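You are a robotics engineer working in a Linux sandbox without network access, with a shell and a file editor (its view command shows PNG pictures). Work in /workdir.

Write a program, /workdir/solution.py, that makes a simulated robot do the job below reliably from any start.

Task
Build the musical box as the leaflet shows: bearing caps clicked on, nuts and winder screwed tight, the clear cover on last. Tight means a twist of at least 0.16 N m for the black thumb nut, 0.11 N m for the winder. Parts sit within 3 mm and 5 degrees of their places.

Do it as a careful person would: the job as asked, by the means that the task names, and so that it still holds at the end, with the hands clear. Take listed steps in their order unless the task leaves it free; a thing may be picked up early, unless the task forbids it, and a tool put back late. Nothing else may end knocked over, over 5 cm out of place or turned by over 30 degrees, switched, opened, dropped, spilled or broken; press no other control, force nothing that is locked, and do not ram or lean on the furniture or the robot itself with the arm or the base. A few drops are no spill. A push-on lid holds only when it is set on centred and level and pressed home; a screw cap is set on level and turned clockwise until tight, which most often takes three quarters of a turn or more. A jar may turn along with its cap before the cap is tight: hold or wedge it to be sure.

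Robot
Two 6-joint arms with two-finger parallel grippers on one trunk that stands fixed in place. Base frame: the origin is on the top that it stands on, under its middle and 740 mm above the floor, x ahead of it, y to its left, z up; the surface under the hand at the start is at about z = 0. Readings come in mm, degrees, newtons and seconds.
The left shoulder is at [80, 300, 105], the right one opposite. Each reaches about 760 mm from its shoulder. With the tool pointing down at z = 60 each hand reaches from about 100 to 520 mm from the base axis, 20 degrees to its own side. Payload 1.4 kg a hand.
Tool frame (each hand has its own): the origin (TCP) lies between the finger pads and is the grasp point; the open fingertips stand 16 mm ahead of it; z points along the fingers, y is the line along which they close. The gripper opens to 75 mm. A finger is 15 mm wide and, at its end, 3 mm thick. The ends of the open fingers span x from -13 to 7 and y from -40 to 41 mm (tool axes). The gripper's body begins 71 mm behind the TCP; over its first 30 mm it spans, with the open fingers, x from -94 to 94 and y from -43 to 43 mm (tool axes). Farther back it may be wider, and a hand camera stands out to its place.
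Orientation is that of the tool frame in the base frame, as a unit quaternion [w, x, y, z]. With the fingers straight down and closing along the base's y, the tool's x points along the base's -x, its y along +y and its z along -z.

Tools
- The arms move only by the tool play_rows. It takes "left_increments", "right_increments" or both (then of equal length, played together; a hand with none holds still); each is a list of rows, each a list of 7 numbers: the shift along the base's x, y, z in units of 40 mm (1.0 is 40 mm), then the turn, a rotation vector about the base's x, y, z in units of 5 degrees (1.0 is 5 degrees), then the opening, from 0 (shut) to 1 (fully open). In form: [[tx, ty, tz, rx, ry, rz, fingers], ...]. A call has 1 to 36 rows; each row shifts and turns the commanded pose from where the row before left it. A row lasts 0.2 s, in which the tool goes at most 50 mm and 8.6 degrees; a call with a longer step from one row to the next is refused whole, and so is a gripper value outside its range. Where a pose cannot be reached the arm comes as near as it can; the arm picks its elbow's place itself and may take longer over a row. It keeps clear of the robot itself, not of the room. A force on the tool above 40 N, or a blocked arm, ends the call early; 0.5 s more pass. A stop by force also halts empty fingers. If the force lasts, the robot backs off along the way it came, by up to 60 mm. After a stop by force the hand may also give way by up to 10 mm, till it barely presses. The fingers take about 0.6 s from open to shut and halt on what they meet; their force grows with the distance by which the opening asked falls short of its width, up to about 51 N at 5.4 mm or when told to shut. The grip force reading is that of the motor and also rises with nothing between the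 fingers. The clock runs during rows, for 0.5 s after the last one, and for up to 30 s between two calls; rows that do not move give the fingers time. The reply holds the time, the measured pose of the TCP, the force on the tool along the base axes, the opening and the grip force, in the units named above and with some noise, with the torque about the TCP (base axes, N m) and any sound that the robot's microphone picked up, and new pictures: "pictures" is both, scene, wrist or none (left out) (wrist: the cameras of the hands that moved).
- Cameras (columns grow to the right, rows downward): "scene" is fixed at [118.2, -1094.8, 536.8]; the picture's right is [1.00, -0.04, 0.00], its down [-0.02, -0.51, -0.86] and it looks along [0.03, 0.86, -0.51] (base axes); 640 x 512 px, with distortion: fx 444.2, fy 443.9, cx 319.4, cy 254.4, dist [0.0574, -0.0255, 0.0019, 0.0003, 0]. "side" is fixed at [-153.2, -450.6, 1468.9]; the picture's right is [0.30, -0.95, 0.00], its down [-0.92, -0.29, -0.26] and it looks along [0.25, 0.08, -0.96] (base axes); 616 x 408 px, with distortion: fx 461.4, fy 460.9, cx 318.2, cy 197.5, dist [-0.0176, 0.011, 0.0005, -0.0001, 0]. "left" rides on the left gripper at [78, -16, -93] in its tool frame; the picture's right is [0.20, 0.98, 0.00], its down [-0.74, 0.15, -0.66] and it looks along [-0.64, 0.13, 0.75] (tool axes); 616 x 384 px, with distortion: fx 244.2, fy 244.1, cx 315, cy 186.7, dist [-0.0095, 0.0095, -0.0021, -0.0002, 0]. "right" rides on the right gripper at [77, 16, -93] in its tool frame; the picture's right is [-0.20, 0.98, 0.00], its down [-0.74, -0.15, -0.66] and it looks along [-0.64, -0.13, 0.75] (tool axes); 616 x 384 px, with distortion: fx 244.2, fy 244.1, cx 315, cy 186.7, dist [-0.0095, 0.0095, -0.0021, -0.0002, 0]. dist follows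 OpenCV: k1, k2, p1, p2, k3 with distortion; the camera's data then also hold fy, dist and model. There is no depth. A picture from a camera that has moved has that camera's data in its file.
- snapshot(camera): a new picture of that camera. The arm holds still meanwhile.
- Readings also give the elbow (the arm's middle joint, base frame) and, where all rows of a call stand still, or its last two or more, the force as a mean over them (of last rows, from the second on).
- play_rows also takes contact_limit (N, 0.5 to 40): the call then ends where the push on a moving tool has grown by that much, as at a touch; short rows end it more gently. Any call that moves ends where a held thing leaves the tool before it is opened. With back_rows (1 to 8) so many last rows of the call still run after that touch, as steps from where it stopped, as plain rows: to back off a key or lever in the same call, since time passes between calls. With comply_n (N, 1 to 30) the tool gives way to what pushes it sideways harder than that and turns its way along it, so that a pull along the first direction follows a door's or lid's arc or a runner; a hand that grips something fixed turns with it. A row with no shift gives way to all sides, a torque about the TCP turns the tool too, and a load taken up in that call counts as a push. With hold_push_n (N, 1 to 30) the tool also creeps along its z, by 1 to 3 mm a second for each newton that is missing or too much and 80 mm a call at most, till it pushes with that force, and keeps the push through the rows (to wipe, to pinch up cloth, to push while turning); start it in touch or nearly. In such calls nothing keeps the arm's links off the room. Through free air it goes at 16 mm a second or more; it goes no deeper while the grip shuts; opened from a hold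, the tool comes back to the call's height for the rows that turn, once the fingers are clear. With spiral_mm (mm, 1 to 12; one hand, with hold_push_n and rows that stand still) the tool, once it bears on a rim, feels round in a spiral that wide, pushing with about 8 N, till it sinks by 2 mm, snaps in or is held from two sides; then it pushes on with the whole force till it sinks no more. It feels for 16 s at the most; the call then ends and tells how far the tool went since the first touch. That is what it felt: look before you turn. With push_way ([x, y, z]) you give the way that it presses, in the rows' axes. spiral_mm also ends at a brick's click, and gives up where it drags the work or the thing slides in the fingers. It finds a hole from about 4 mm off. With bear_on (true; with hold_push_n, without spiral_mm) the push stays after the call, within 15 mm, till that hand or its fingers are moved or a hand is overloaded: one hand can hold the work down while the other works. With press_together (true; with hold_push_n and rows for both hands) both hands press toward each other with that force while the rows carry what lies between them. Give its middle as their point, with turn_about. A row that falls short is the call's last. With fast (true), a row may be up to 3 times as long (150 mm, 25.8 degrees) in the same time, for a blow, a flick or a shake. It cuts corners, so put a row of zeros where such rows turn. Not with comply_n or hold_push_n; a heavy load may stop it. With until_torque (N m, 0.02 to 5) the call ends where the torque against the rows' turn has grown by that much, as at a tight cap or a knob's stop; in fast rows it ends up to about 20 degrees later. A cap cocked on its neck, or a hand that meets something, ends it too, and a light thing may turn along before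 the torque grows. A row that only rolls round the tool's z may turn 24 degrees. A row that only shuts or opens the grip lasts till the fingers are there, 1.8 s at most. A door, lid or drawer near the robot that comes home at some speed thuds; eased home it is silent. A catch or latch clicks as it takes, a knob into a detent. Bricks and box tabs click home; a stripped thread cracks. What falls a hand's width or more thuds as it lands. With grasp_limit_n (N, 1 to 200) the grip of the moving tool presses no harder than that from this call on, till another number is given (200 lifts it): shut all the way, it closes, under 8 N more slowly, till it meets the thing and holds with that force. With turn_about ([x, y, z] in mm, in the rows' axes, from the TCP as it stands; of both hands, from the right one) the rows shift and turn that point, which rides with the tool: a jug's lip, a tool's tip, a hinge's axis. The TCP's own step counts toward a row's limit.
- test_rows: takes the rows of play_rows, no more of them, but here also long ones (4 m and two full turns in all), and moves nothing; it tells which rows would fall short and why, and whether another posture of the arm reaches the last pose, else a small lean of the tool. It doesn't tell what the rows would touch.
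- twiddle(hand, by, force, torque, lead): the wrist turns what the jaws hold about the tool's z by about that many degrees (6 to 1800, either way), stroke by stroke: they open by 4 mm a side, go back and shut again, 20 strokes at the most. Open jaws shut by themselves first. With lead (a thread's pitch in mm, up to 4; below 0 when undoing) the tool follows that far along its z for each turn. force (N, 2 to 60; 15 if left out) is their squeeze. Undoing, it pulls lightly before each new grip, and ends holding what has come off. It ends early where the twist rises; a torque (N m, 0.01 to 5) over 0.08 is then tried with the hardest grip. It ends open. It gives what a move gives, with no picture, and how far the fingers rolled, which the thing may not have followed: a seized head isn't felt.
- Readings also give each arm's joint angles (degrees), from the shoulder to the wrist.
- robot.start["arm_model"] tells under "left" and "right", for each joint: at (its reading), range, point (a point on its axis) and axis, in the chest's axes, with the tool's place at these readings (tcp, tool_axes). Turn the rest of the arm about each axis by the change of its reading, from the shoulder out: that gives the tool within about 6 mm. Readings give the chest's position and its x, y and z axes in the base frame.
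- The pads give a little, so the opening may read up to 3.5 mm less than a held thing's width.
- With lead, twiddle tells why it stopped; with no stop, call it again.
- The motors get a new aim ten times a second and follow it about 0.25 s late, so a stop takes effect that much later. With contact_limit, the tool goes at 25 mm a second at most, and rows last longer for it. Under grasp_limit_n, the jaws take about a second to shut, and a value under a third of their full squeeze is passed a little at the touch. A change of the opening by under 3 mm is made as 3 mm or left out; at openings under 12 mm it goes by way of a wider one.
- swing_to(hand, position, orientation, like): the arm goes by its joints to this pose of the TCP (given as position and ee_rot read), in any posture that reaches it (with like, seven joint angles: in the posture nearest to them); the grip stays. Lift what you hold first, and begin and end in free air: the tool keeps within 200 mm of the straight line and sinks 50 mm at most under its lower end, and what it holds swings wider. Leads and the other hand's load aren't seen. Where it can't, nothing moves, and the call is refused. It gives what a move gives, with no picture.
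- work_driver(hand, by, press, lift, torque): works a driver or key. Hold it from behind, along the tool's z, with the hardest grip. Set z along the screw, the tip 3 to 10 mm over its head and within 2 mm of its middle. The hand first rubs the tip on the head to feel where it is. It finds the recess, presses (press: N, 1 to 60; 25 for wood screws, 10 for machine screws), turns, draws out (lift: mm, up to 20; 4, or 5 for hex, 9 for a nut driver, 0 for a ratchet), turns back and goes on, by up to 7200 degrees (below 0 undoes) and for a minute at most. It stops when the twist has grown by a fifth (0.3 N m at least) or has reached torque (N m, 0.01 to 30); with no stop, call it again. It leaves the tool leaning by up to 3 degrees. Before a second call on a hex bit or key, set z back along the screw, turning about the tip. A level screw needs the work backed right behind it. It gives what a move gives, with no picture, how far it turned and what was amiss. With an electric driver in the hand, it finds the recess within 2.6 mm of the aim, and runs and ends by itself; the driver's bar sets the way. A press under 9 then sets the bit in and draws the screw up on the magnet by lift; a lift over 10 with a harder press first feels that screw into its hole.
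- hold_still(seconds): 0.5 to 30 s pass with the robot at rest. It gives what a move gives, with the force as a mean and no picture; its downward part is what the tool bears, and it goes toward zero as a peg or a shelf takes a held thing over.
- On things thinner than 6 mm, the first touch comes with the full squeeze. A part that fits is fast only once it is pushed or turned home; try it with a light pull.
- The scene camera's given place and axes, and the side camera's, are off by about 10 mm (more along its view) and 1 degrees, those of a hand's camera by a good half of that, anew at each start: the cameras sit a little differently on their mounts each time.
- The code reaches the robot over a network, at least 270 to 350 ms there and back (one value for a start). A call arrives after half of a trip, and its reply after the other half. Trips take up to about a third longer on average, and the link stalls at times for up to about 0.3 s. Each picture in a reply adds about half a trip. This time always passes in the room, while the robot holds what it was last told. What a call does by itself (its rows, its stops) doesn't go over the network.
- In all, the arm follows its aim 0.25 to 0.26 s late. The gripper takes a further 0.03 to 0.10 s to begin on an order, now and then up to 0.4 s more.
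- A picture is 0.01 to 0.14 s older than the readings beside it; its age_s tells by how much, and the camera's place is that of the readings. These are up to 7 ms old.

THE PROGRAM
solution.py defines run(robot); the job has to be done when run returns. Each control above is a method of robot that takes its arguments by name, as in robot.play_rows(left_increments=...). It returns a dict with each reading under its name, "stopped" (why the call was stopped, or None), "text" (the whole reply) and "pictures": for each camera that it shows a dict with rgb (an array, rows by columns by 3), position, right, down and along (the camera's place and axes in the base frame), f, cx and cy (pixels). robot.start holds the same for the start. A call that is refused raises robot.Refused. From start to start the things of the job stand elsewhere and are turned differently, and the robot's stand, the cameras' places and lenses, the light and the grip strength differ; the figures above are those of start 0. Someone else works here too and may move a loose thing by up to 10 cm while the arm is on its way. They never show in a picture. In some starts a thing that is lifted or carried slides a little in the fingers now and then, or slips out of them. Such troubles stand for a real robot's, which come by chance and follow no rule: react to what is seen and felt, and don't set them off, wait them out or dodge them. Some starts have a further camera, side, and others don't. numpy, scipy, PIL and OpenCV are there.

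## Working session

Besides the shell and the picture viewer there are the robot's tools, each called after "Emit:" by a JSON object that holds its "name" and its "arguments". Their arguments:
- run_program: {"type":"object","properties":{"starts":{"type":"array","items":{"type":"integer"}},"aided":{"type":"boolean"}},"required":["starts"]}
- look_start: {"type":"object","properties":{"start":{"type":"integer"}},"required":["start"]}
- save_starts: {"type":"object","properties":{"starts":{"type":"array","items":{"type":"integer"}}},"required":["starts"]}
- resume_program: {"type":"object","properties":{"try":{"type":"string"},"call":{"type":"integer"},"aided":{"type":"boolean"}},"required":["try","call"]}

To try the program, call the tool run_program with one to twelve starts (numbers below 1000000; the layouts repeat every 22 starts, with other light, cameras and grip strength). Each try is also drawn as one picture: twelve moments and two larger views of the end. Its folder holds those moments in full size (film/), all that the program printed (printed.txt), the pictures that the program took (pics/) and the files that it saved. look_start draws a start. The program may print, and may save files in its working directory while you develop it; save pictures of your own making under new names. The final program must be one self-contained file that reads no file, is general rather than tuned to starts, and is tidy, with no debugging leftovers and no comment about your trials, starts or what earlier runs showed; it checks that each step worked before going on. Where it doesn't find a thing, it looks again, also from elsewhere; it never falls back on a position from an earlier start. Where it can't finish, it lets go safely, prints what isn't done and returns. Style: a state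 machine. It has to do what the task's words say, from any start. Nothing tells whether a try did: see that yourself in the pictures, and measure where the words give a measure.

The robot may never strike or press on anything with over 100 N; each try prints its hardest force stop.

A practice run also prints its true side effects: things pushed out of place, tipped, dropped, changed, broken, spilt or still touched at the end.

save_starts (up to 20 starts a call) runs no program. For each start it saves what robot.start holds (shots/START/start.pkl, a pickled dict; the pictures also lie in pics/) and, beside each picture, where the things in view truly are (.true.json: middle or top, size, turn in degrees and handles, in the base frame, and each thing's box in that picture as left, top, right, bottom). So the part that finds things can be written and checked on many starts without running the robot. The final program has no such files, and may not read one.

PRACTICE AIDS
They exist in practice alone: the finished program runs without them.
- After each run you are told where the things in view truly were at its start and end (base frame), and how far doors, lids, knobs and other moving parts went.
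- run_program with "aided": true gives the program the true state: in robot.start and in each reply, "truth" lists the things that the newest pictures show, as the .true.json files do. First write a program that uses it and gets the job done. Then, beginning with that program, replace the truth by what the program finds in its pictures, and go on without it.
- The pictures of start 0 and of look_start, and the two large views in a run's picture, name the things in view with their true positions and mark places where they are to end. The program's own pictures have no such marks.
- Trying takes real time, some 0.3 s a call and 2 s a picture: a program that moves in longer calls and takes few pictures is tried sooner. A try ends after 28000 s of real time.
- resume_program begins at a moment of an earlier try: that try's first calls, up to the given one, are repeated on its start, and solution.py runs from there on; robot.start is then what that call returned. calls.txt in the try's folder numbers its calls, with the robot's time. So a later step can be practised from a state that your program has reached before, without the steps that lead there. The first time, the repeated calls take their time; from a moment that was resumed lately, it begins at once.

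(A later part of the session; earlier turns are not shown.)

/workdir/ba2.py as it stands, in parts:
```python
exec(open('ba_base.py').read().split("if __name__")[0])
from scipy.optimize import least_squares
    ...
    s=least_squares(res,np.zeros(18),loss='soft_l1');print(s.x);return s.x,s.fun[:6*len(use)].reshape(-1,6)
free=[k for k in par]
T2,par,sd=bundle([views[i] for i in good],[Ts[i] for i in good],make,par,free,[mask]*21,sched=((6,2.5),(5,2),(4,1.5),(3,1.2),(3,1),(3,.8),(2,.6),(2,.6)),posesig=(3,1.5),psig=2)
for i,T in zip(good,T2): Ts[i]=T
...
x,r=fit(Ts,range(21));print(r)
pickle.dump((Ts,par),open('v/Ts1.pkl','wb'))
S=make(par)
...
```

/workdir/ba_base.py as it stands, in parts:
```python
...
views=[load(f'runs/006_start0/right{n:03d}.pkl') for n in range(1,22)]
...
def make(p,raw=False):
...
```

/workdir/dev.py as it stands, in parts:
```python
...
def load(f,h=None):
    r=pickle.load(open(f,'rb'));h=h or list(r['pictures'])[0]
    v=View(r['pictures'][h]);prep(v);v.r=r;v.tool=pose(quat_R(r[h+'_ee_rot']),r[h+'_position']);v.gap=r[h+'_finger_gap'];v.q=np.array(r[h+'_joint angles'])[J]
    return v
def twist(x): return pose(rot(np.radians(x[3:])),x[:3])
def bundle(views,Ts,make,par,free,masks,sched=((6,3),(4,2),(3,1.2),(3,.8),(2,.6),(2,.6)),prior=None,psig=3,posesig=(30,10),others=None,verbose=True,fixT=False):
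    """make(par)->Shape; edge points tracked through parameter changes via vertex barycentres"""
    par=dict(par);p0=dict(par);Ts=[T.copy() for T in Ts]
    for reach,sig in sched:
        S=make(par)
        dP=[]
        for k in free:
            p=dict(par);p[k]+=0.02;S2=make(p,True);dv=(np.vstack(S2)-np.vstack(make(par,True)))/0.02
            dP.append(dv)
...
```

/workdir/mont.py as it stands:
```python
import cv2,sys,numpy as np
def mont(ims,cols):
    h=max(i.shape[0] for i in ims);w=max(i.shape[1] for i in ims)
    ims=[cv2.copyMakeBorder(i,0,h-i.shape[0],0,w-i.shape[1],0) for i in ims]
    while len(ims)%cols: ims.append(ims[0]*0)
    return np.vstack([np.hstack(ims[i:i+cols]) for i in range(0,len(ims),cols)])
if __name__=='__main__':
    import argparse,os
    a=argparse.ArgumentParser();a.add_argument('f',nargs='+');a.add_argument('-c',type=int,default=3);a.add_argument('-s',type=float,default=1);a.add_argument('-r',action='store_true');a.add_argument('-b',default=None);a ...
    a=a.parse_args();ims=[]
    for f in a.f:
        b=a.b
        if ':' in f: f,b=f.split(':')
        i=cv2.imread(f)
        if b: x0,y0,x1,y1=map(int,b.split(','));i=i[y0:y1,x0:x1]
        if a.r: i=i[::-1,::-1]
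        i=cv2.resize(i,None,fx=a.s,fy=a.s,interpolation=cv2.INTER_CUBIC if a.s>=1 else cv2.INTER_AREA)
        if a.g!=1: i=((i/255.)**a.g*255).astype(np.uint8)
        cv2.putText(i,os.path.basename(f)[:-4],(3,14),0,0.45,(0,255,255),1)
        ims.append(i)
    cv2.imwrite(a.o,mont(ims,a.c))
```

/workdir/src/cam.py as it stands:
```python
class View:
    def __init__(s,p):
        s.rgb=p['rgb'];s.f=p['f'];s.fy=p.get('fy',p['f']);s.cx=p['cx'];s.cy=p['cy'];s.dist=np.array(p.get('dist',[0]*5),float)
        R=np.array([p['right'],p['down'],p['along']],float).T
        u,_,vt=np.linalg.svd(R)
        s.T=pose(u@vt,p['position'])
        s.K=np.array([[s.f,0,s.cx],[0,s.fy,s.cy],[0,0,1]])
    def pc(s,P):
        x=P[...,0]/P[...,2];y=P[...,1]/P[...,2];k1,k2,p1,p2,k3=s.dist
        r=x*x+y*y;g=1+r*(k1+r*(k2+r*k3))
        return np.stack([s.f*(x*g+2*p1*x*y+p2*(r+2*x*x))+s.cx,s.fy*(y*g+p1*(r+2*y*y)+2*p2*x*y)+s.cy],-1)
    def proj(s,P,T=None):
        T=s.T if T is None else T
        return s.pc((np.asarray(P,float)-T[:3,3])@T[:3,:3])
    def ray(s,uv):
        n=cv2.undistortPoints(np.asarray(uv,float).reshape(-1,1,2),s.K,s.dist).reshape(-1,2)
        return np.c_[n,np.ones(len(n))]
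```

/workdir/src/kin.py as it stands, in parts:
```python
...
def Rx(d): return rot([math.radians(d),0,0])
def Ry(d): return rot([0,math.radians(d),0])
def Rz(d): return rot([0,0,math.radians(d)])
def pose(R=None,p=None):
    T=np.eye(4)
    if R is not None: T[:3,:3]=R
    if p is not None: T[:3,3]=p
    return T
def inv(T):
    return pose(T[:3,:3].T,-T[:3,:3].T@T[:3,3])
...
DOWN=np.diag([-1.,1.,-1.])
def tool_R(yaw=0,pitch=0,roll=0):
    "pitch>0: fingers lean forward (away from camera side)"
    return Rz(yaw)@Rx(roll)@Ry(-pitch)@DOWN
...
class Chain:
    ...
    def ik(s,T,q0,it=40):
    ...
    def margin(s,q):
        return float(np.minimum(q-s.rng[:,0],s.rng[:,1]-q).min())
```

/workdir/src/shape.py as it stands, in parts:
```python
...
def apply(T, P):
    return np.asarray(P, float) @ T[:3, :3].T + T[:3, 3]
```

View /workdir/v/a.png

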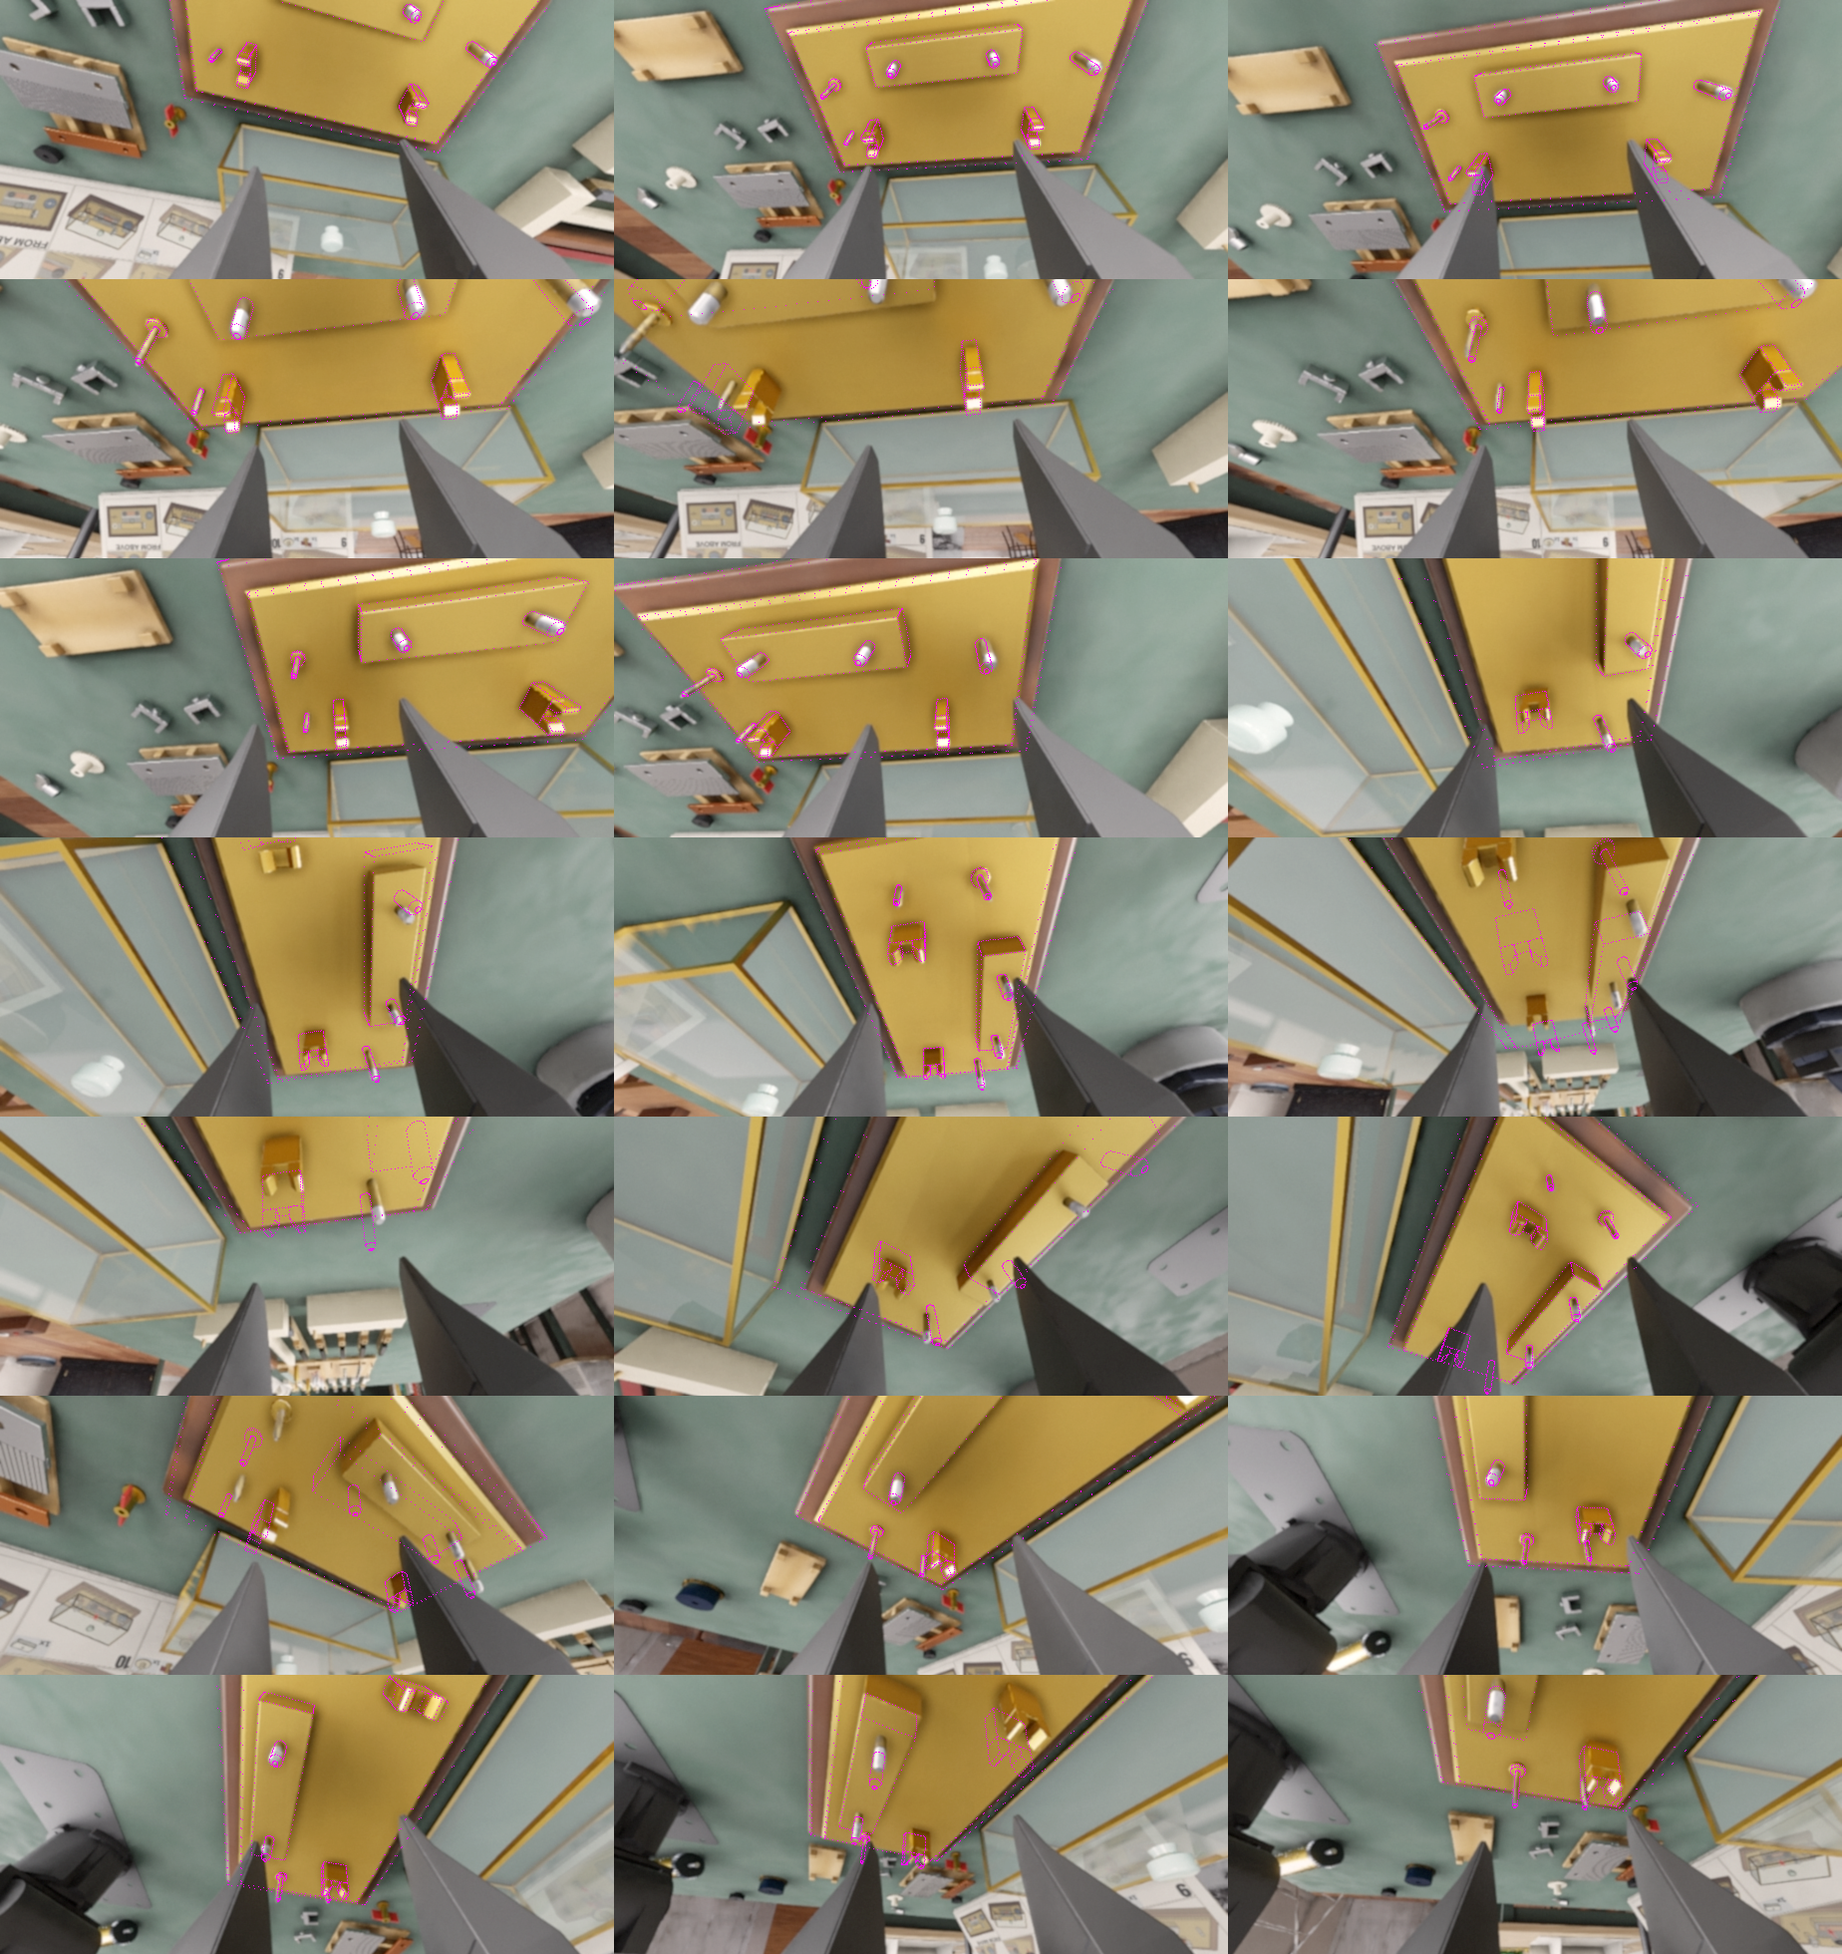

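```bash
cd /workdir; sed -i "s/^free=\[k for k in par\]/free=[k for k in par if k not in('kr','wr','cw','ch','pc','fz')]/" ba2.py; sed -i 's/sched=((6,2.5),(5,2),(4,1.5),(3,1.2),(3,1),(3,.8),(2,.6),(2,.6)),posesig/sched=((4,1.5),(4,1.5),(3,1.2),(3,1),(3,1),(3,.8),(3,.8),(2,.6),(2,.6)),posesig/' ba2.py; sed -i 's/verbose=True/verbose=False/' dev.py;  time python3 ba2.py | sed 's/np.float64//g'
```

```text
{'ph': 22.28, 'pc': 2, 'px': 61.36, 'py': 116.29, 'pz': 31.66, 'cw': 1.5, 'ch': 1.5, 'bx0': -47.98, 'bx1': -21.8, 'by0': -55.46, 'by1': 45.69, 'bz': 49.88, 'sx': -35.89, 'sy0': -37.45, 'sy1': 27.55, 'sr': 2.53, 'sz': 71.38, 'ax': -24.18, 'ay': 87.1, 'az': 68.92, 'ar': 2.02, 'kx': -21.97, 'ky': -92.77, 'kz': 61.74, 'kr': 1.5, 'fr': 5.01, 'fz': 34, 'wx': 21.94, 'wy': -93.26, 'wz': 53.4, 'wr': 1.5, 'qx': 22.82, 'qy0': -68.47, 'qy1': 62.6, 'qw': 8.38, 'qt': 4.02, 'qz': 53.21, 'qz2': 62.82, 'qi': 3.55, 'qi2': 7.11, 'qz3': 58.23}
[-0.41  0.86  0.95  0.58  1.41 -4.43 -6.36  1.64 -0.83 -1.04 -0.27 -0.16  4.3   1.31 -1.16 -0.3  -0.29  0.62]
[[-0.37 -0.09  1.56 -0.04  0.23  0.54]
 [-0.85 -0.84  0.36  0.19  0.21  0.31]
 [ 0.52 -0.01 -0.3   0.24  0.34 -0.1 ]
 [ 0.85  0.66 -0.72  0.47 -0.12 -0.64]
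 [ 0.47 -0.07 -0.49 -0.02 -0.47 -0.11]
 [-1.85 -0.21  0.31 -0.04  0.71  0.4 ]
 [-0.56 -1.    1.05 -1.89  1.14  1.31]
 [ 0.7   5.21 -2.69  1.53 -0.07 -1.21]
 [ 0.84 -0.26  1.06 -0.74 -1.02 -0.89]
 [ 0.78 -0.73 -0.23 -1.37 -1.25 -0.9 ]
 [-2.49 11.06 -0.36  8.12  0.12  4.68]]
{'ph': 20.39, 'pc': 2, 'px': 60.12, 'py': 114.38, 'pz': 32.01, 'cw': 1.5, 'ch': 1.5, 'bx0': -47.06, 'bx1': -21.32, 'by0': -54.7, 'by1': 44.64, 'bz': 50.23, 'sx': -35.09, 'sy0': -37.02, 'sy1': 26.85, 'sr': 2.51, 'sz': 71.41, 'ax': -24.27, 'ay': 85.76, 'az': 69.71, 'ar': 1.35, 'kx': -21.14, 'ky': -91.76, 'kz': 61.28, 'kr': 1.5, 'fr': 4.98, 'fz': 34, 'wx': 21.93, 'wy': -92.03, 'wz': 53.16, 'wr': 1.5, 'qx': 22.67, 'qy0': -67.42, 'qy1': 61.3, 'qw': 8.46, 'qt': 3.94, 'qz': 53.41, 'qz2': 62.08, 'qi': 3.55, 'qi2': 6.93, 'qz3': 58.17}
{'ph': (0.15), 'px': (0.05), 'py': (0.08), 'pz': (0.13), 'bx0': (0.05), 'bx1': (0.05), 'by0': (0.08), 'by1': (0.09), 'bz': (0.13), 'sx': (0.06), 'sy0': (0.09), 'sy1': (0.1), 'sr': (0.02), 'sz': (0.15), 'ax': (0.07), 'ay': (0.13), 'az': (0.32), 'ar': (0.04), 'kx': (0.06), 'ky': (0.08), 'kz': (0.21), 'fr': (0.04), 'wx': (0.09), 'wy': (0.1), 'wz': (0.26), 'qx': (0.06), 'qy0': (0.07), 'qy1': (0.08), 'qw': (0.03), 'qt': (0.02), 'qz': (0.14), 'qz2': (0.14), 'qi': (0.04), 'qi2': (0.05), 'qz3': (0.15)}
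[-0.53 -0.19  1.49  0.49  1.55 -4.41 -5.98  1.8   1.87 -0.33 -0.29 -0.22  5.49  1.78 -1.93 -0.41 -0.13  0.8 ]
[[ 0.95 -0.39  0.9  -0.59 -0.68  0.28]
 [-0.02  0.69  0.64  0.53 -0.1   0.48]
 [-0.63  0.3  -0.49  1.4   0.02  0.19]
 [ 0.62  0.31  0.3   0.39  0.29 -0.03]
 [ 0.46  0.7   0.83  0.65  0.16  0.39]
 [ 0.12  0.2   0.04  0.3   0.05 -0.46]
 [-0.41 -0.67 -0.29  0.01 -0.32 -0.22]
 [-0.65 -0.6  -0.06 -0.66  0.58  0.51]
 [ 0.66  1.58 -0.42  0.48  0.39 -0.71]
 [ 1.44  1.19 -0.52  0.8  -0.76 -0.54]
 [ 0.81  0.54 -0.49  0.26 -0.48 -0.84]
 [ 0.15 -0.99 -0.66 -0.34 -0.44 -0.09]
 [-0.05 -0.5   0.73 -0.95 -0.09  0.5 ]
 [-0.25 -0.15 -0.05 -0.89  0.49 -0.04]
 [-1.59 -2.21 -0.22 -1.33  1.81  0.27]
 [-0.51 -0.49 -0.29 -0.48 -0.21 -0.18]
 [ 0.74  0.2   0.91 -0.22 -0.82 -0.04]
 [ 0.12 -0.31  0.34 -0.38 -0.28 -0.01]
 [-0.48 -0.43  0.17 -0.04  0.25  0.02]
 [-0.14 -0.51 -0.38 -0.1   0.05 -0.79]
 [-2.58 11.69 -0.36  8.35  1.06  5.13]]
real	0m12.894s
user	0m19.359s
sys	0m0.471s
```

```bash
cd /workdir
cat > t7.py <<'E'
exec(open('ba_base.py').read().split("if __name__")[0])
Ts,par=pickle.load(open('v/Ts1.pkl','rb'));S=make(par);g=type('g',(),par)
def ortho(v,T,c,half=(16,24),sc=7):
    # view the plane through c that holds z and faces the camera
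    eye=inv(T)[:3,3];d=eye-c;d[2]=0;d/=np.linalg.norm(d);u=np.array([-d[1],d[0],0])
    a,b=np.meshgrid(np.arange(-half[0],half[0],1/sc),np.arange(half[1],-half[1],-1/sc))
    uv=v.pc(apply(T,c+a[...,None]*u+b[...,None]*[0,0,1])).astype(np.float32)
    im=cv2.remap(v.rgb[:,:,::-1].copy(),uv[...,0],uv[...,1],cv2.INTER_CUBIC)
    for z in range(30,76,5):
        y=int((half[1]-(z-c[2]))*sc);cv2.line(im,(0,y),(25,y),(255,255,255),1);cv2.putText(im,str(z),(0,y-2),0,0.35,(255,255,255),1)
    for x in range(-15,16,5): cv2.line(im,(int((x+half[0])*sc),0),(int((x+half[0])*sc),10),(255,255,255),1)
    return im
ims=[]
for c,ns in (([g.ax,g.ay,53],(12,8,7)),([g.sx,g.sy0,53],(11,15,19)),([g.kx,g.ky,53],(3,5,20)),([g.wx,g.wy,53],(15,5,16)),([g.qx,g.qy1,53],(12,8,4,5)),([g.qx,g.qy0,53],(11,10,5,17))):
    for n in ns: ims.append(ortho(views[n],Ts[n],np.array(c,float)))
cv2.imwrite('v/a.png',mont(ims,7))
E
python3 t7.py
```

```text
(no output)
```

View /workdir/v/a.png

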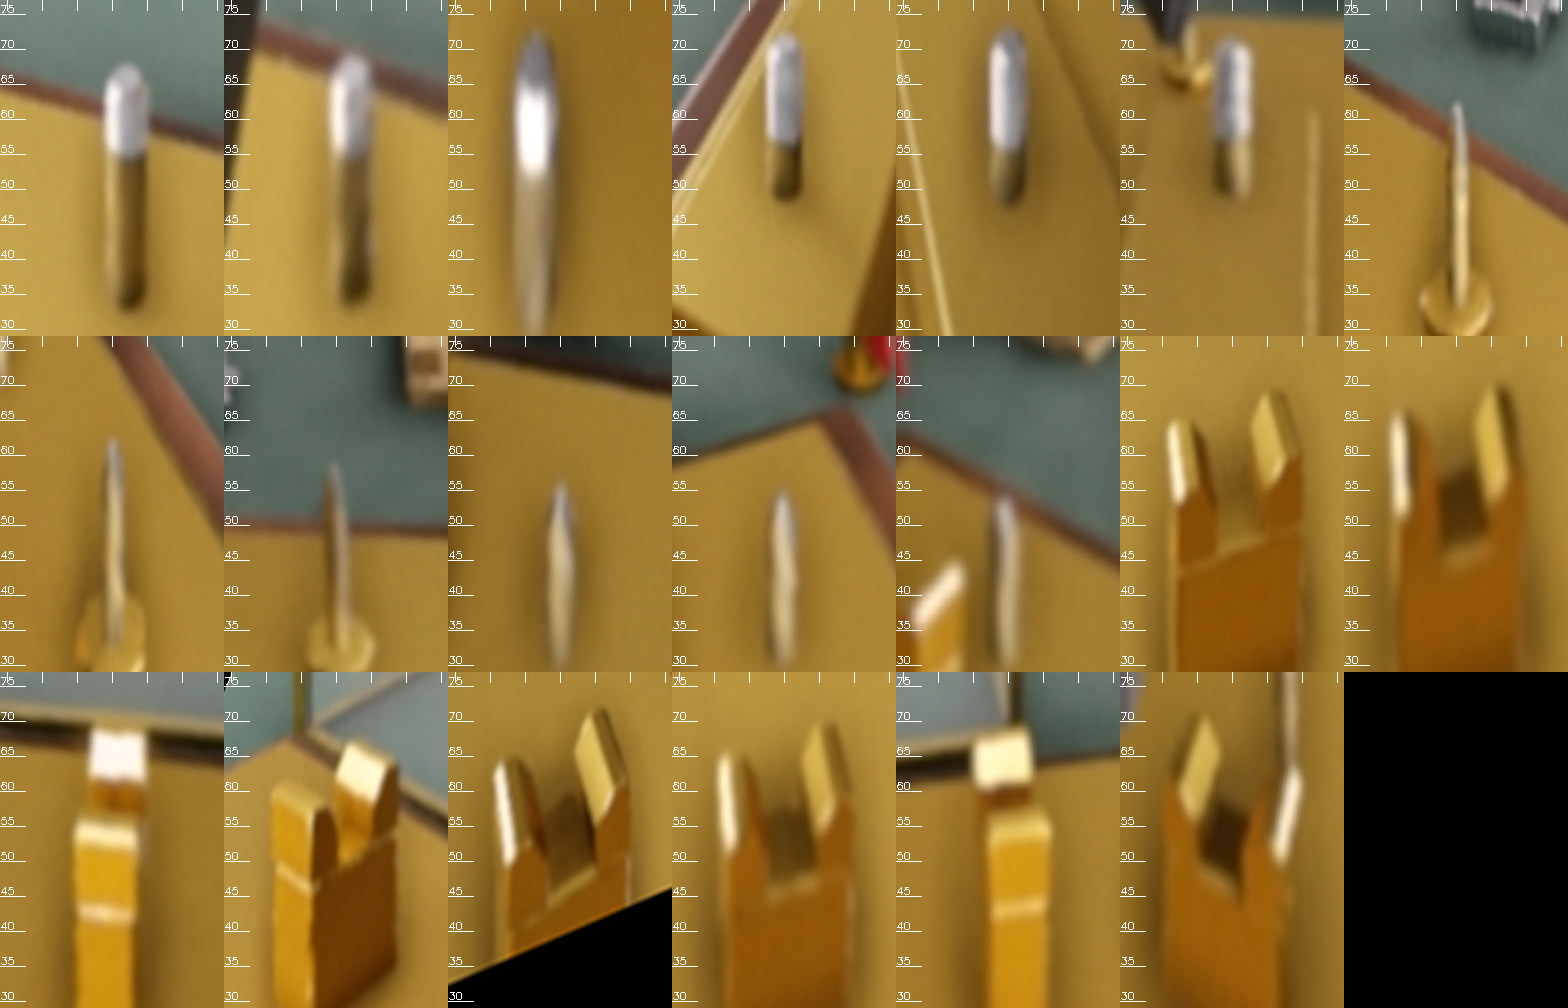

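```bash
cd /workdir; cat > t8.py <<'E'
exec(open('dev.py').read())
start=pickle.load(open('shots/0/start.pkl','rb'))
CH={h:Chain(start,h) for h in('left','right')}
def aik(T,h):
    # closed form, nominal
    s=1 if h=='right' else -1
    o=np.array([60,-300*s,105.]);z=T[:3,2]
    W=T[:3,3]-43.5*T[:3,0]-166.5*z-o
    a=math.atan2(W[1],W[0]);best=None
    Rl=Rz(-math.degrees(a))@T[:3,:3];zl=Rl[:,2]
    q6=math.asin(zl[1]);pit=math.atan2(zl[0],-zl[2])
    r=math.hypot(W[0],W[1])-20-73.8*math.sin(pit);hh=W[2]+73.8*math.cos(pit)
    c=(r*r+hh*hh-264**2-252.2**2)/(2*264*252.2)
    if abs(c)>1: return None
    e=math.acos(c);sh=math.atan2(hh,r)+math.atan2(252.2*math.sin(e),264+252.2*math.cos(e))
    q2=90-math.degrees(sh);q4=math.degrees(e)+13.76;q5=180-q2-q4-math.degrees(pit)
    R0=Ry(-math.degrees(pit))@Rx(math.degrees(q6))@DOWN
    D=R0.T@Rl;q7=math.degrees(math.atan2(D[1,0],D[0,0]))
    return np.array([s*math.degrees(a),q2,q4,q5,90-s*math.degrees(q6),s*q7])
for h in CH:
    T=pose(tool_R(40,20,10),[300,-100 if h=='right' else 100,60]);print(aik(T,h),CH[h].ik(T,CH[h].at))
def mg(T,h):
    q=aik(T,h)
    return -99 if q is None else int(CH[h].margin(q))
for bx,by in((275,140),(275,90),(275,40),(275,-60),(275,-160),(225,140),(225,90)):
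    print('base',bx,by)
    for nm,pit in(('camtop',-50),('camunder',62)):
      print('  ',nm,end=' ')
      for py in(-67.5,61.3):
        for h in CH:
            for d in(1,-1):
                yaw=90*d*(1 if pit>0 else -1);R=tool_R(yaw,pit);p=np.array([bx+22.5,by+py,64])-12*R[:,2]
                m=min(mg(pose(R,p),h),mg(pose(R,p+[0,0,25]),h))
                if m>-8: print(f'post{py:+.0f} {h} points {d:+d}y m={m};',end=' ')
      print()
    for h in CH:
        ok=[]
        for az in range(-180,180,15):
            R=tool_R(az+180,-58);p=np.array([bx-24,by+86,72])-12*R[:,2]
            m=min(mg(pose(R,p),h),mg(pose(R,p+[0,0,20]),h))
            if m>2: ok.append(f'{az}({m})')
        print('   winder',h,' '.join(ok),'| vertical',mg(pose(tool_R(math.degrees(math.atan2(by+86-(300 if h=='left' else -300),bx-84))),[bx-24,by+86,110]),h))
for pit in(45,-28):
  for r in(100,150,200,250,300,350,400,450,500):
    print('pick',pit,r,[az for az in range(0,181,10) if min(mg(pose(tool_R(az,pit),[60+r,-300,z]),'right') for z in(12,50))>2])
E
python3 t8.py
```

```text
[ 43.37  18.28  97.8   71.47 111.01  83.  ] (array([ 43.3 ,  18.3 ,  97.7 ,  71.53, 111.02,  82.93]), 0.009693905831632484)
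[ 34.06   2.48 117.48  40.79  78.6   -2.23] (array([ 34.04,   2.52, 117.38,  40.85,  78.59,  -2.25]), 0.014093120644020019)
base 275 140
   camtop post-68 left points -1y m=5; post+61 left points +1y m=-7; post+61 left points -1y m=24; 
   camunder post-68 left points -1y m=32; post-68 right points +1y m=48; post+61 left points -1y m=8; post+61 right points +1y m=59; 
   winder left -105(5) -90(13) -75(22) -60(16) -45(4) 0(3) 15(14) 30(24) 45(15) 60(6) | vertical 15
   winder right 135(14) | vertical -99
base 275 90
   camtop post+61 left points -1y m=33; 
   camunder post-68 left points -1y m=37; post-68 right points +1y m=41; post+61 left points -1y m=26; post+61 right points +1y m=55; 
   winder left -120(3) -105(13) -90(26) -75(19) 0(10) 15(24) 30(21) 45(9) | vertical 16
   winder right 0(24) 135(21) | vertical -99
base 275 40
   camtop post-68 right points +1y m=-7; post+61 left points -1y m=15; 
   camunder post-68 left points -1y m=42; post-68 right points +1y m=37; post+61 left points -1y m=29; post+61 right points +1y m=51; 
   winder left -120(11) -105(26) -90(26) 0(17) 15(31) 30(16) 45(3) | vertical 15
   winder right 0(23) 135(27) | vertical -99
base 275 -60
   camtop post-68 right points +1y m=25; 
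   camunder post-68 left points -1y m=54; post-68 right points +1y m=27; post+61 left points -1y m=39; post+61 right points +1y m=39; 
   winder left -135(10) -120(30) -105(11) 0(21) 15(25) 30(4) | vertical 11
   winder right -15(18) 0(22) 120(23) 135(17) | vertical 5
base 275 -160
   camtop post-68 right points +1y m=18; post-68 right points -1y m=-3; post+61 right points +1y m=14; 
   camunder post-68 left points -1y m=60; post-68 right points +1y m=-2; post+61 left points -1y m=51; post+61 right points +1y m=29; 
   winder left -135(23) -120(11) 0(23) 15(11) | vertical -5
   winder right -30(10) -15(29) 0(20) 105(30) 120(22) 135(5) | vertical 14
base 225 140
   camtop post-68 left points -1y m=0; post+61 left points +1y m=-6; post+61 left points -1y m=21; 
   camunder post-68 left points -1y m=26; post-68 right points +1y m=39; post+61 left points -1y m=4; post+61 right points +1y m=64; 
   winder left -105(5) -90(9) -75(12) -60(11) -45(3) 0(10) 15(12) 30(10) 45(6) | vertical 13
   winder right 15(6) 135(6) | vertical -99
base 225 90
   camtop post+61 left points -1y m=29; 
   camunder post-68 left points -1y m=28; post-68 right points +1y m=32; post+61 left points -1y m=26; post+61 right points +1y m=54; 
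   winder left -120(6) -105(13) -90(20) -75(13) -60(4) -15(8) 0(18) 15(17) 30(10) 45(3) | vertical 15
   winder right 0(13) 15(7) 135(12) 150(4) | vertical -99
pick 45 100 [20, 30, 40, 50]
pick 45 150 [0, 10, 20, 30, 40, 50, 60, 70]
pick 45 200 [0, 10, 20, 30, 40, 50, 60, 70, 80]
pick 45 250 [0, 10, 20, 30, 40, 50, 60, 70, 80]
pick 45 300 [0, 10, 20, 30, 40, 50, 60, 70, 80, 90]
pick 45 350 [0, 10, 20, 30, 40, 50, 60, 70, 80, 90]
pick 45 400 [0, 10, 20, 30, 40, 50, 60, 70, 80, 90]
pick 45 450 [0, 10, 20, 30, 40, 50, 60, 70, 80]
pick 45 500 [0, 10, 20, 30, 40, 50, 60, 70, 80]
pick -28 100 [0, 10, 20, 30, 40, 50, 60, 70, 80, 90, 100, 110, 120, 130, 140, 150]
pick -28 150 [0, 10, 20, 30, 40, 50, 60, 70, 80, 90, 100, 110, 120, 130, 140, 150]
pick -28 200 [0, 10, 20, 30, 40, 50, 60, 70, 80, 90, 100, 110, 120, 130, 140]
pick -28 250 [0, 10, 20, 30, 40, 50, 60, 70, 80, 90, 100, 110, 120, 130]
pick -28 300 [50, 60, 70, 80, 90, 100, 110, 120, 130]
pick -28 350 [60, 70, 80, 90, 100, 110, 120, 130]
pick -28 400 [80, 90, 100, 110, 120]
pick -28 450 [90, 100, 110, 120]
pick -28 500 [100, 110, 120]
```

```bash
cd /workdir
cat > t9.py <<'E'
exec(open('dev.py').read())
ims=[]
for f,h in(('shots/0/start.pkl','left'),('runs/007_start1/right003.pkl','right'),('runs/007_start3/left001.pkl','left'),('runs/007_start3/left002.pkl','left')):
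    v=load(f,h);x0=80 if h=='left' else 110
    im=cv2.resize(v.rgb[110:384,x0:x0+460,::-1],None,fx=2.2,fy=2.2,interpolation=cv2.INTER_CUBIC);im=((im/255.)**0.7*255).astype(np.uint8)
    X=inv(v.T)@v.tool;g=v.gap/2
    for s in(1,-1):
        pts=v.pc(apply(X,[[7,s*g,-47],[7,s*g,16],[-3,s*g,16],[-40,s*g,-20],[-60,s*g,-36],[-94,s*g,-47]]))
        cv2.polylines(im,[np.int32((pts-[x0,110])*2.2)],True,(0,255,255),1)
    ims.append(im);print(v.gap)
cv2.imwrite('v/a.png',mont(ims,2))
E
python3 t9.py
```

```text
74.9
74.9
22.4
0.0
```

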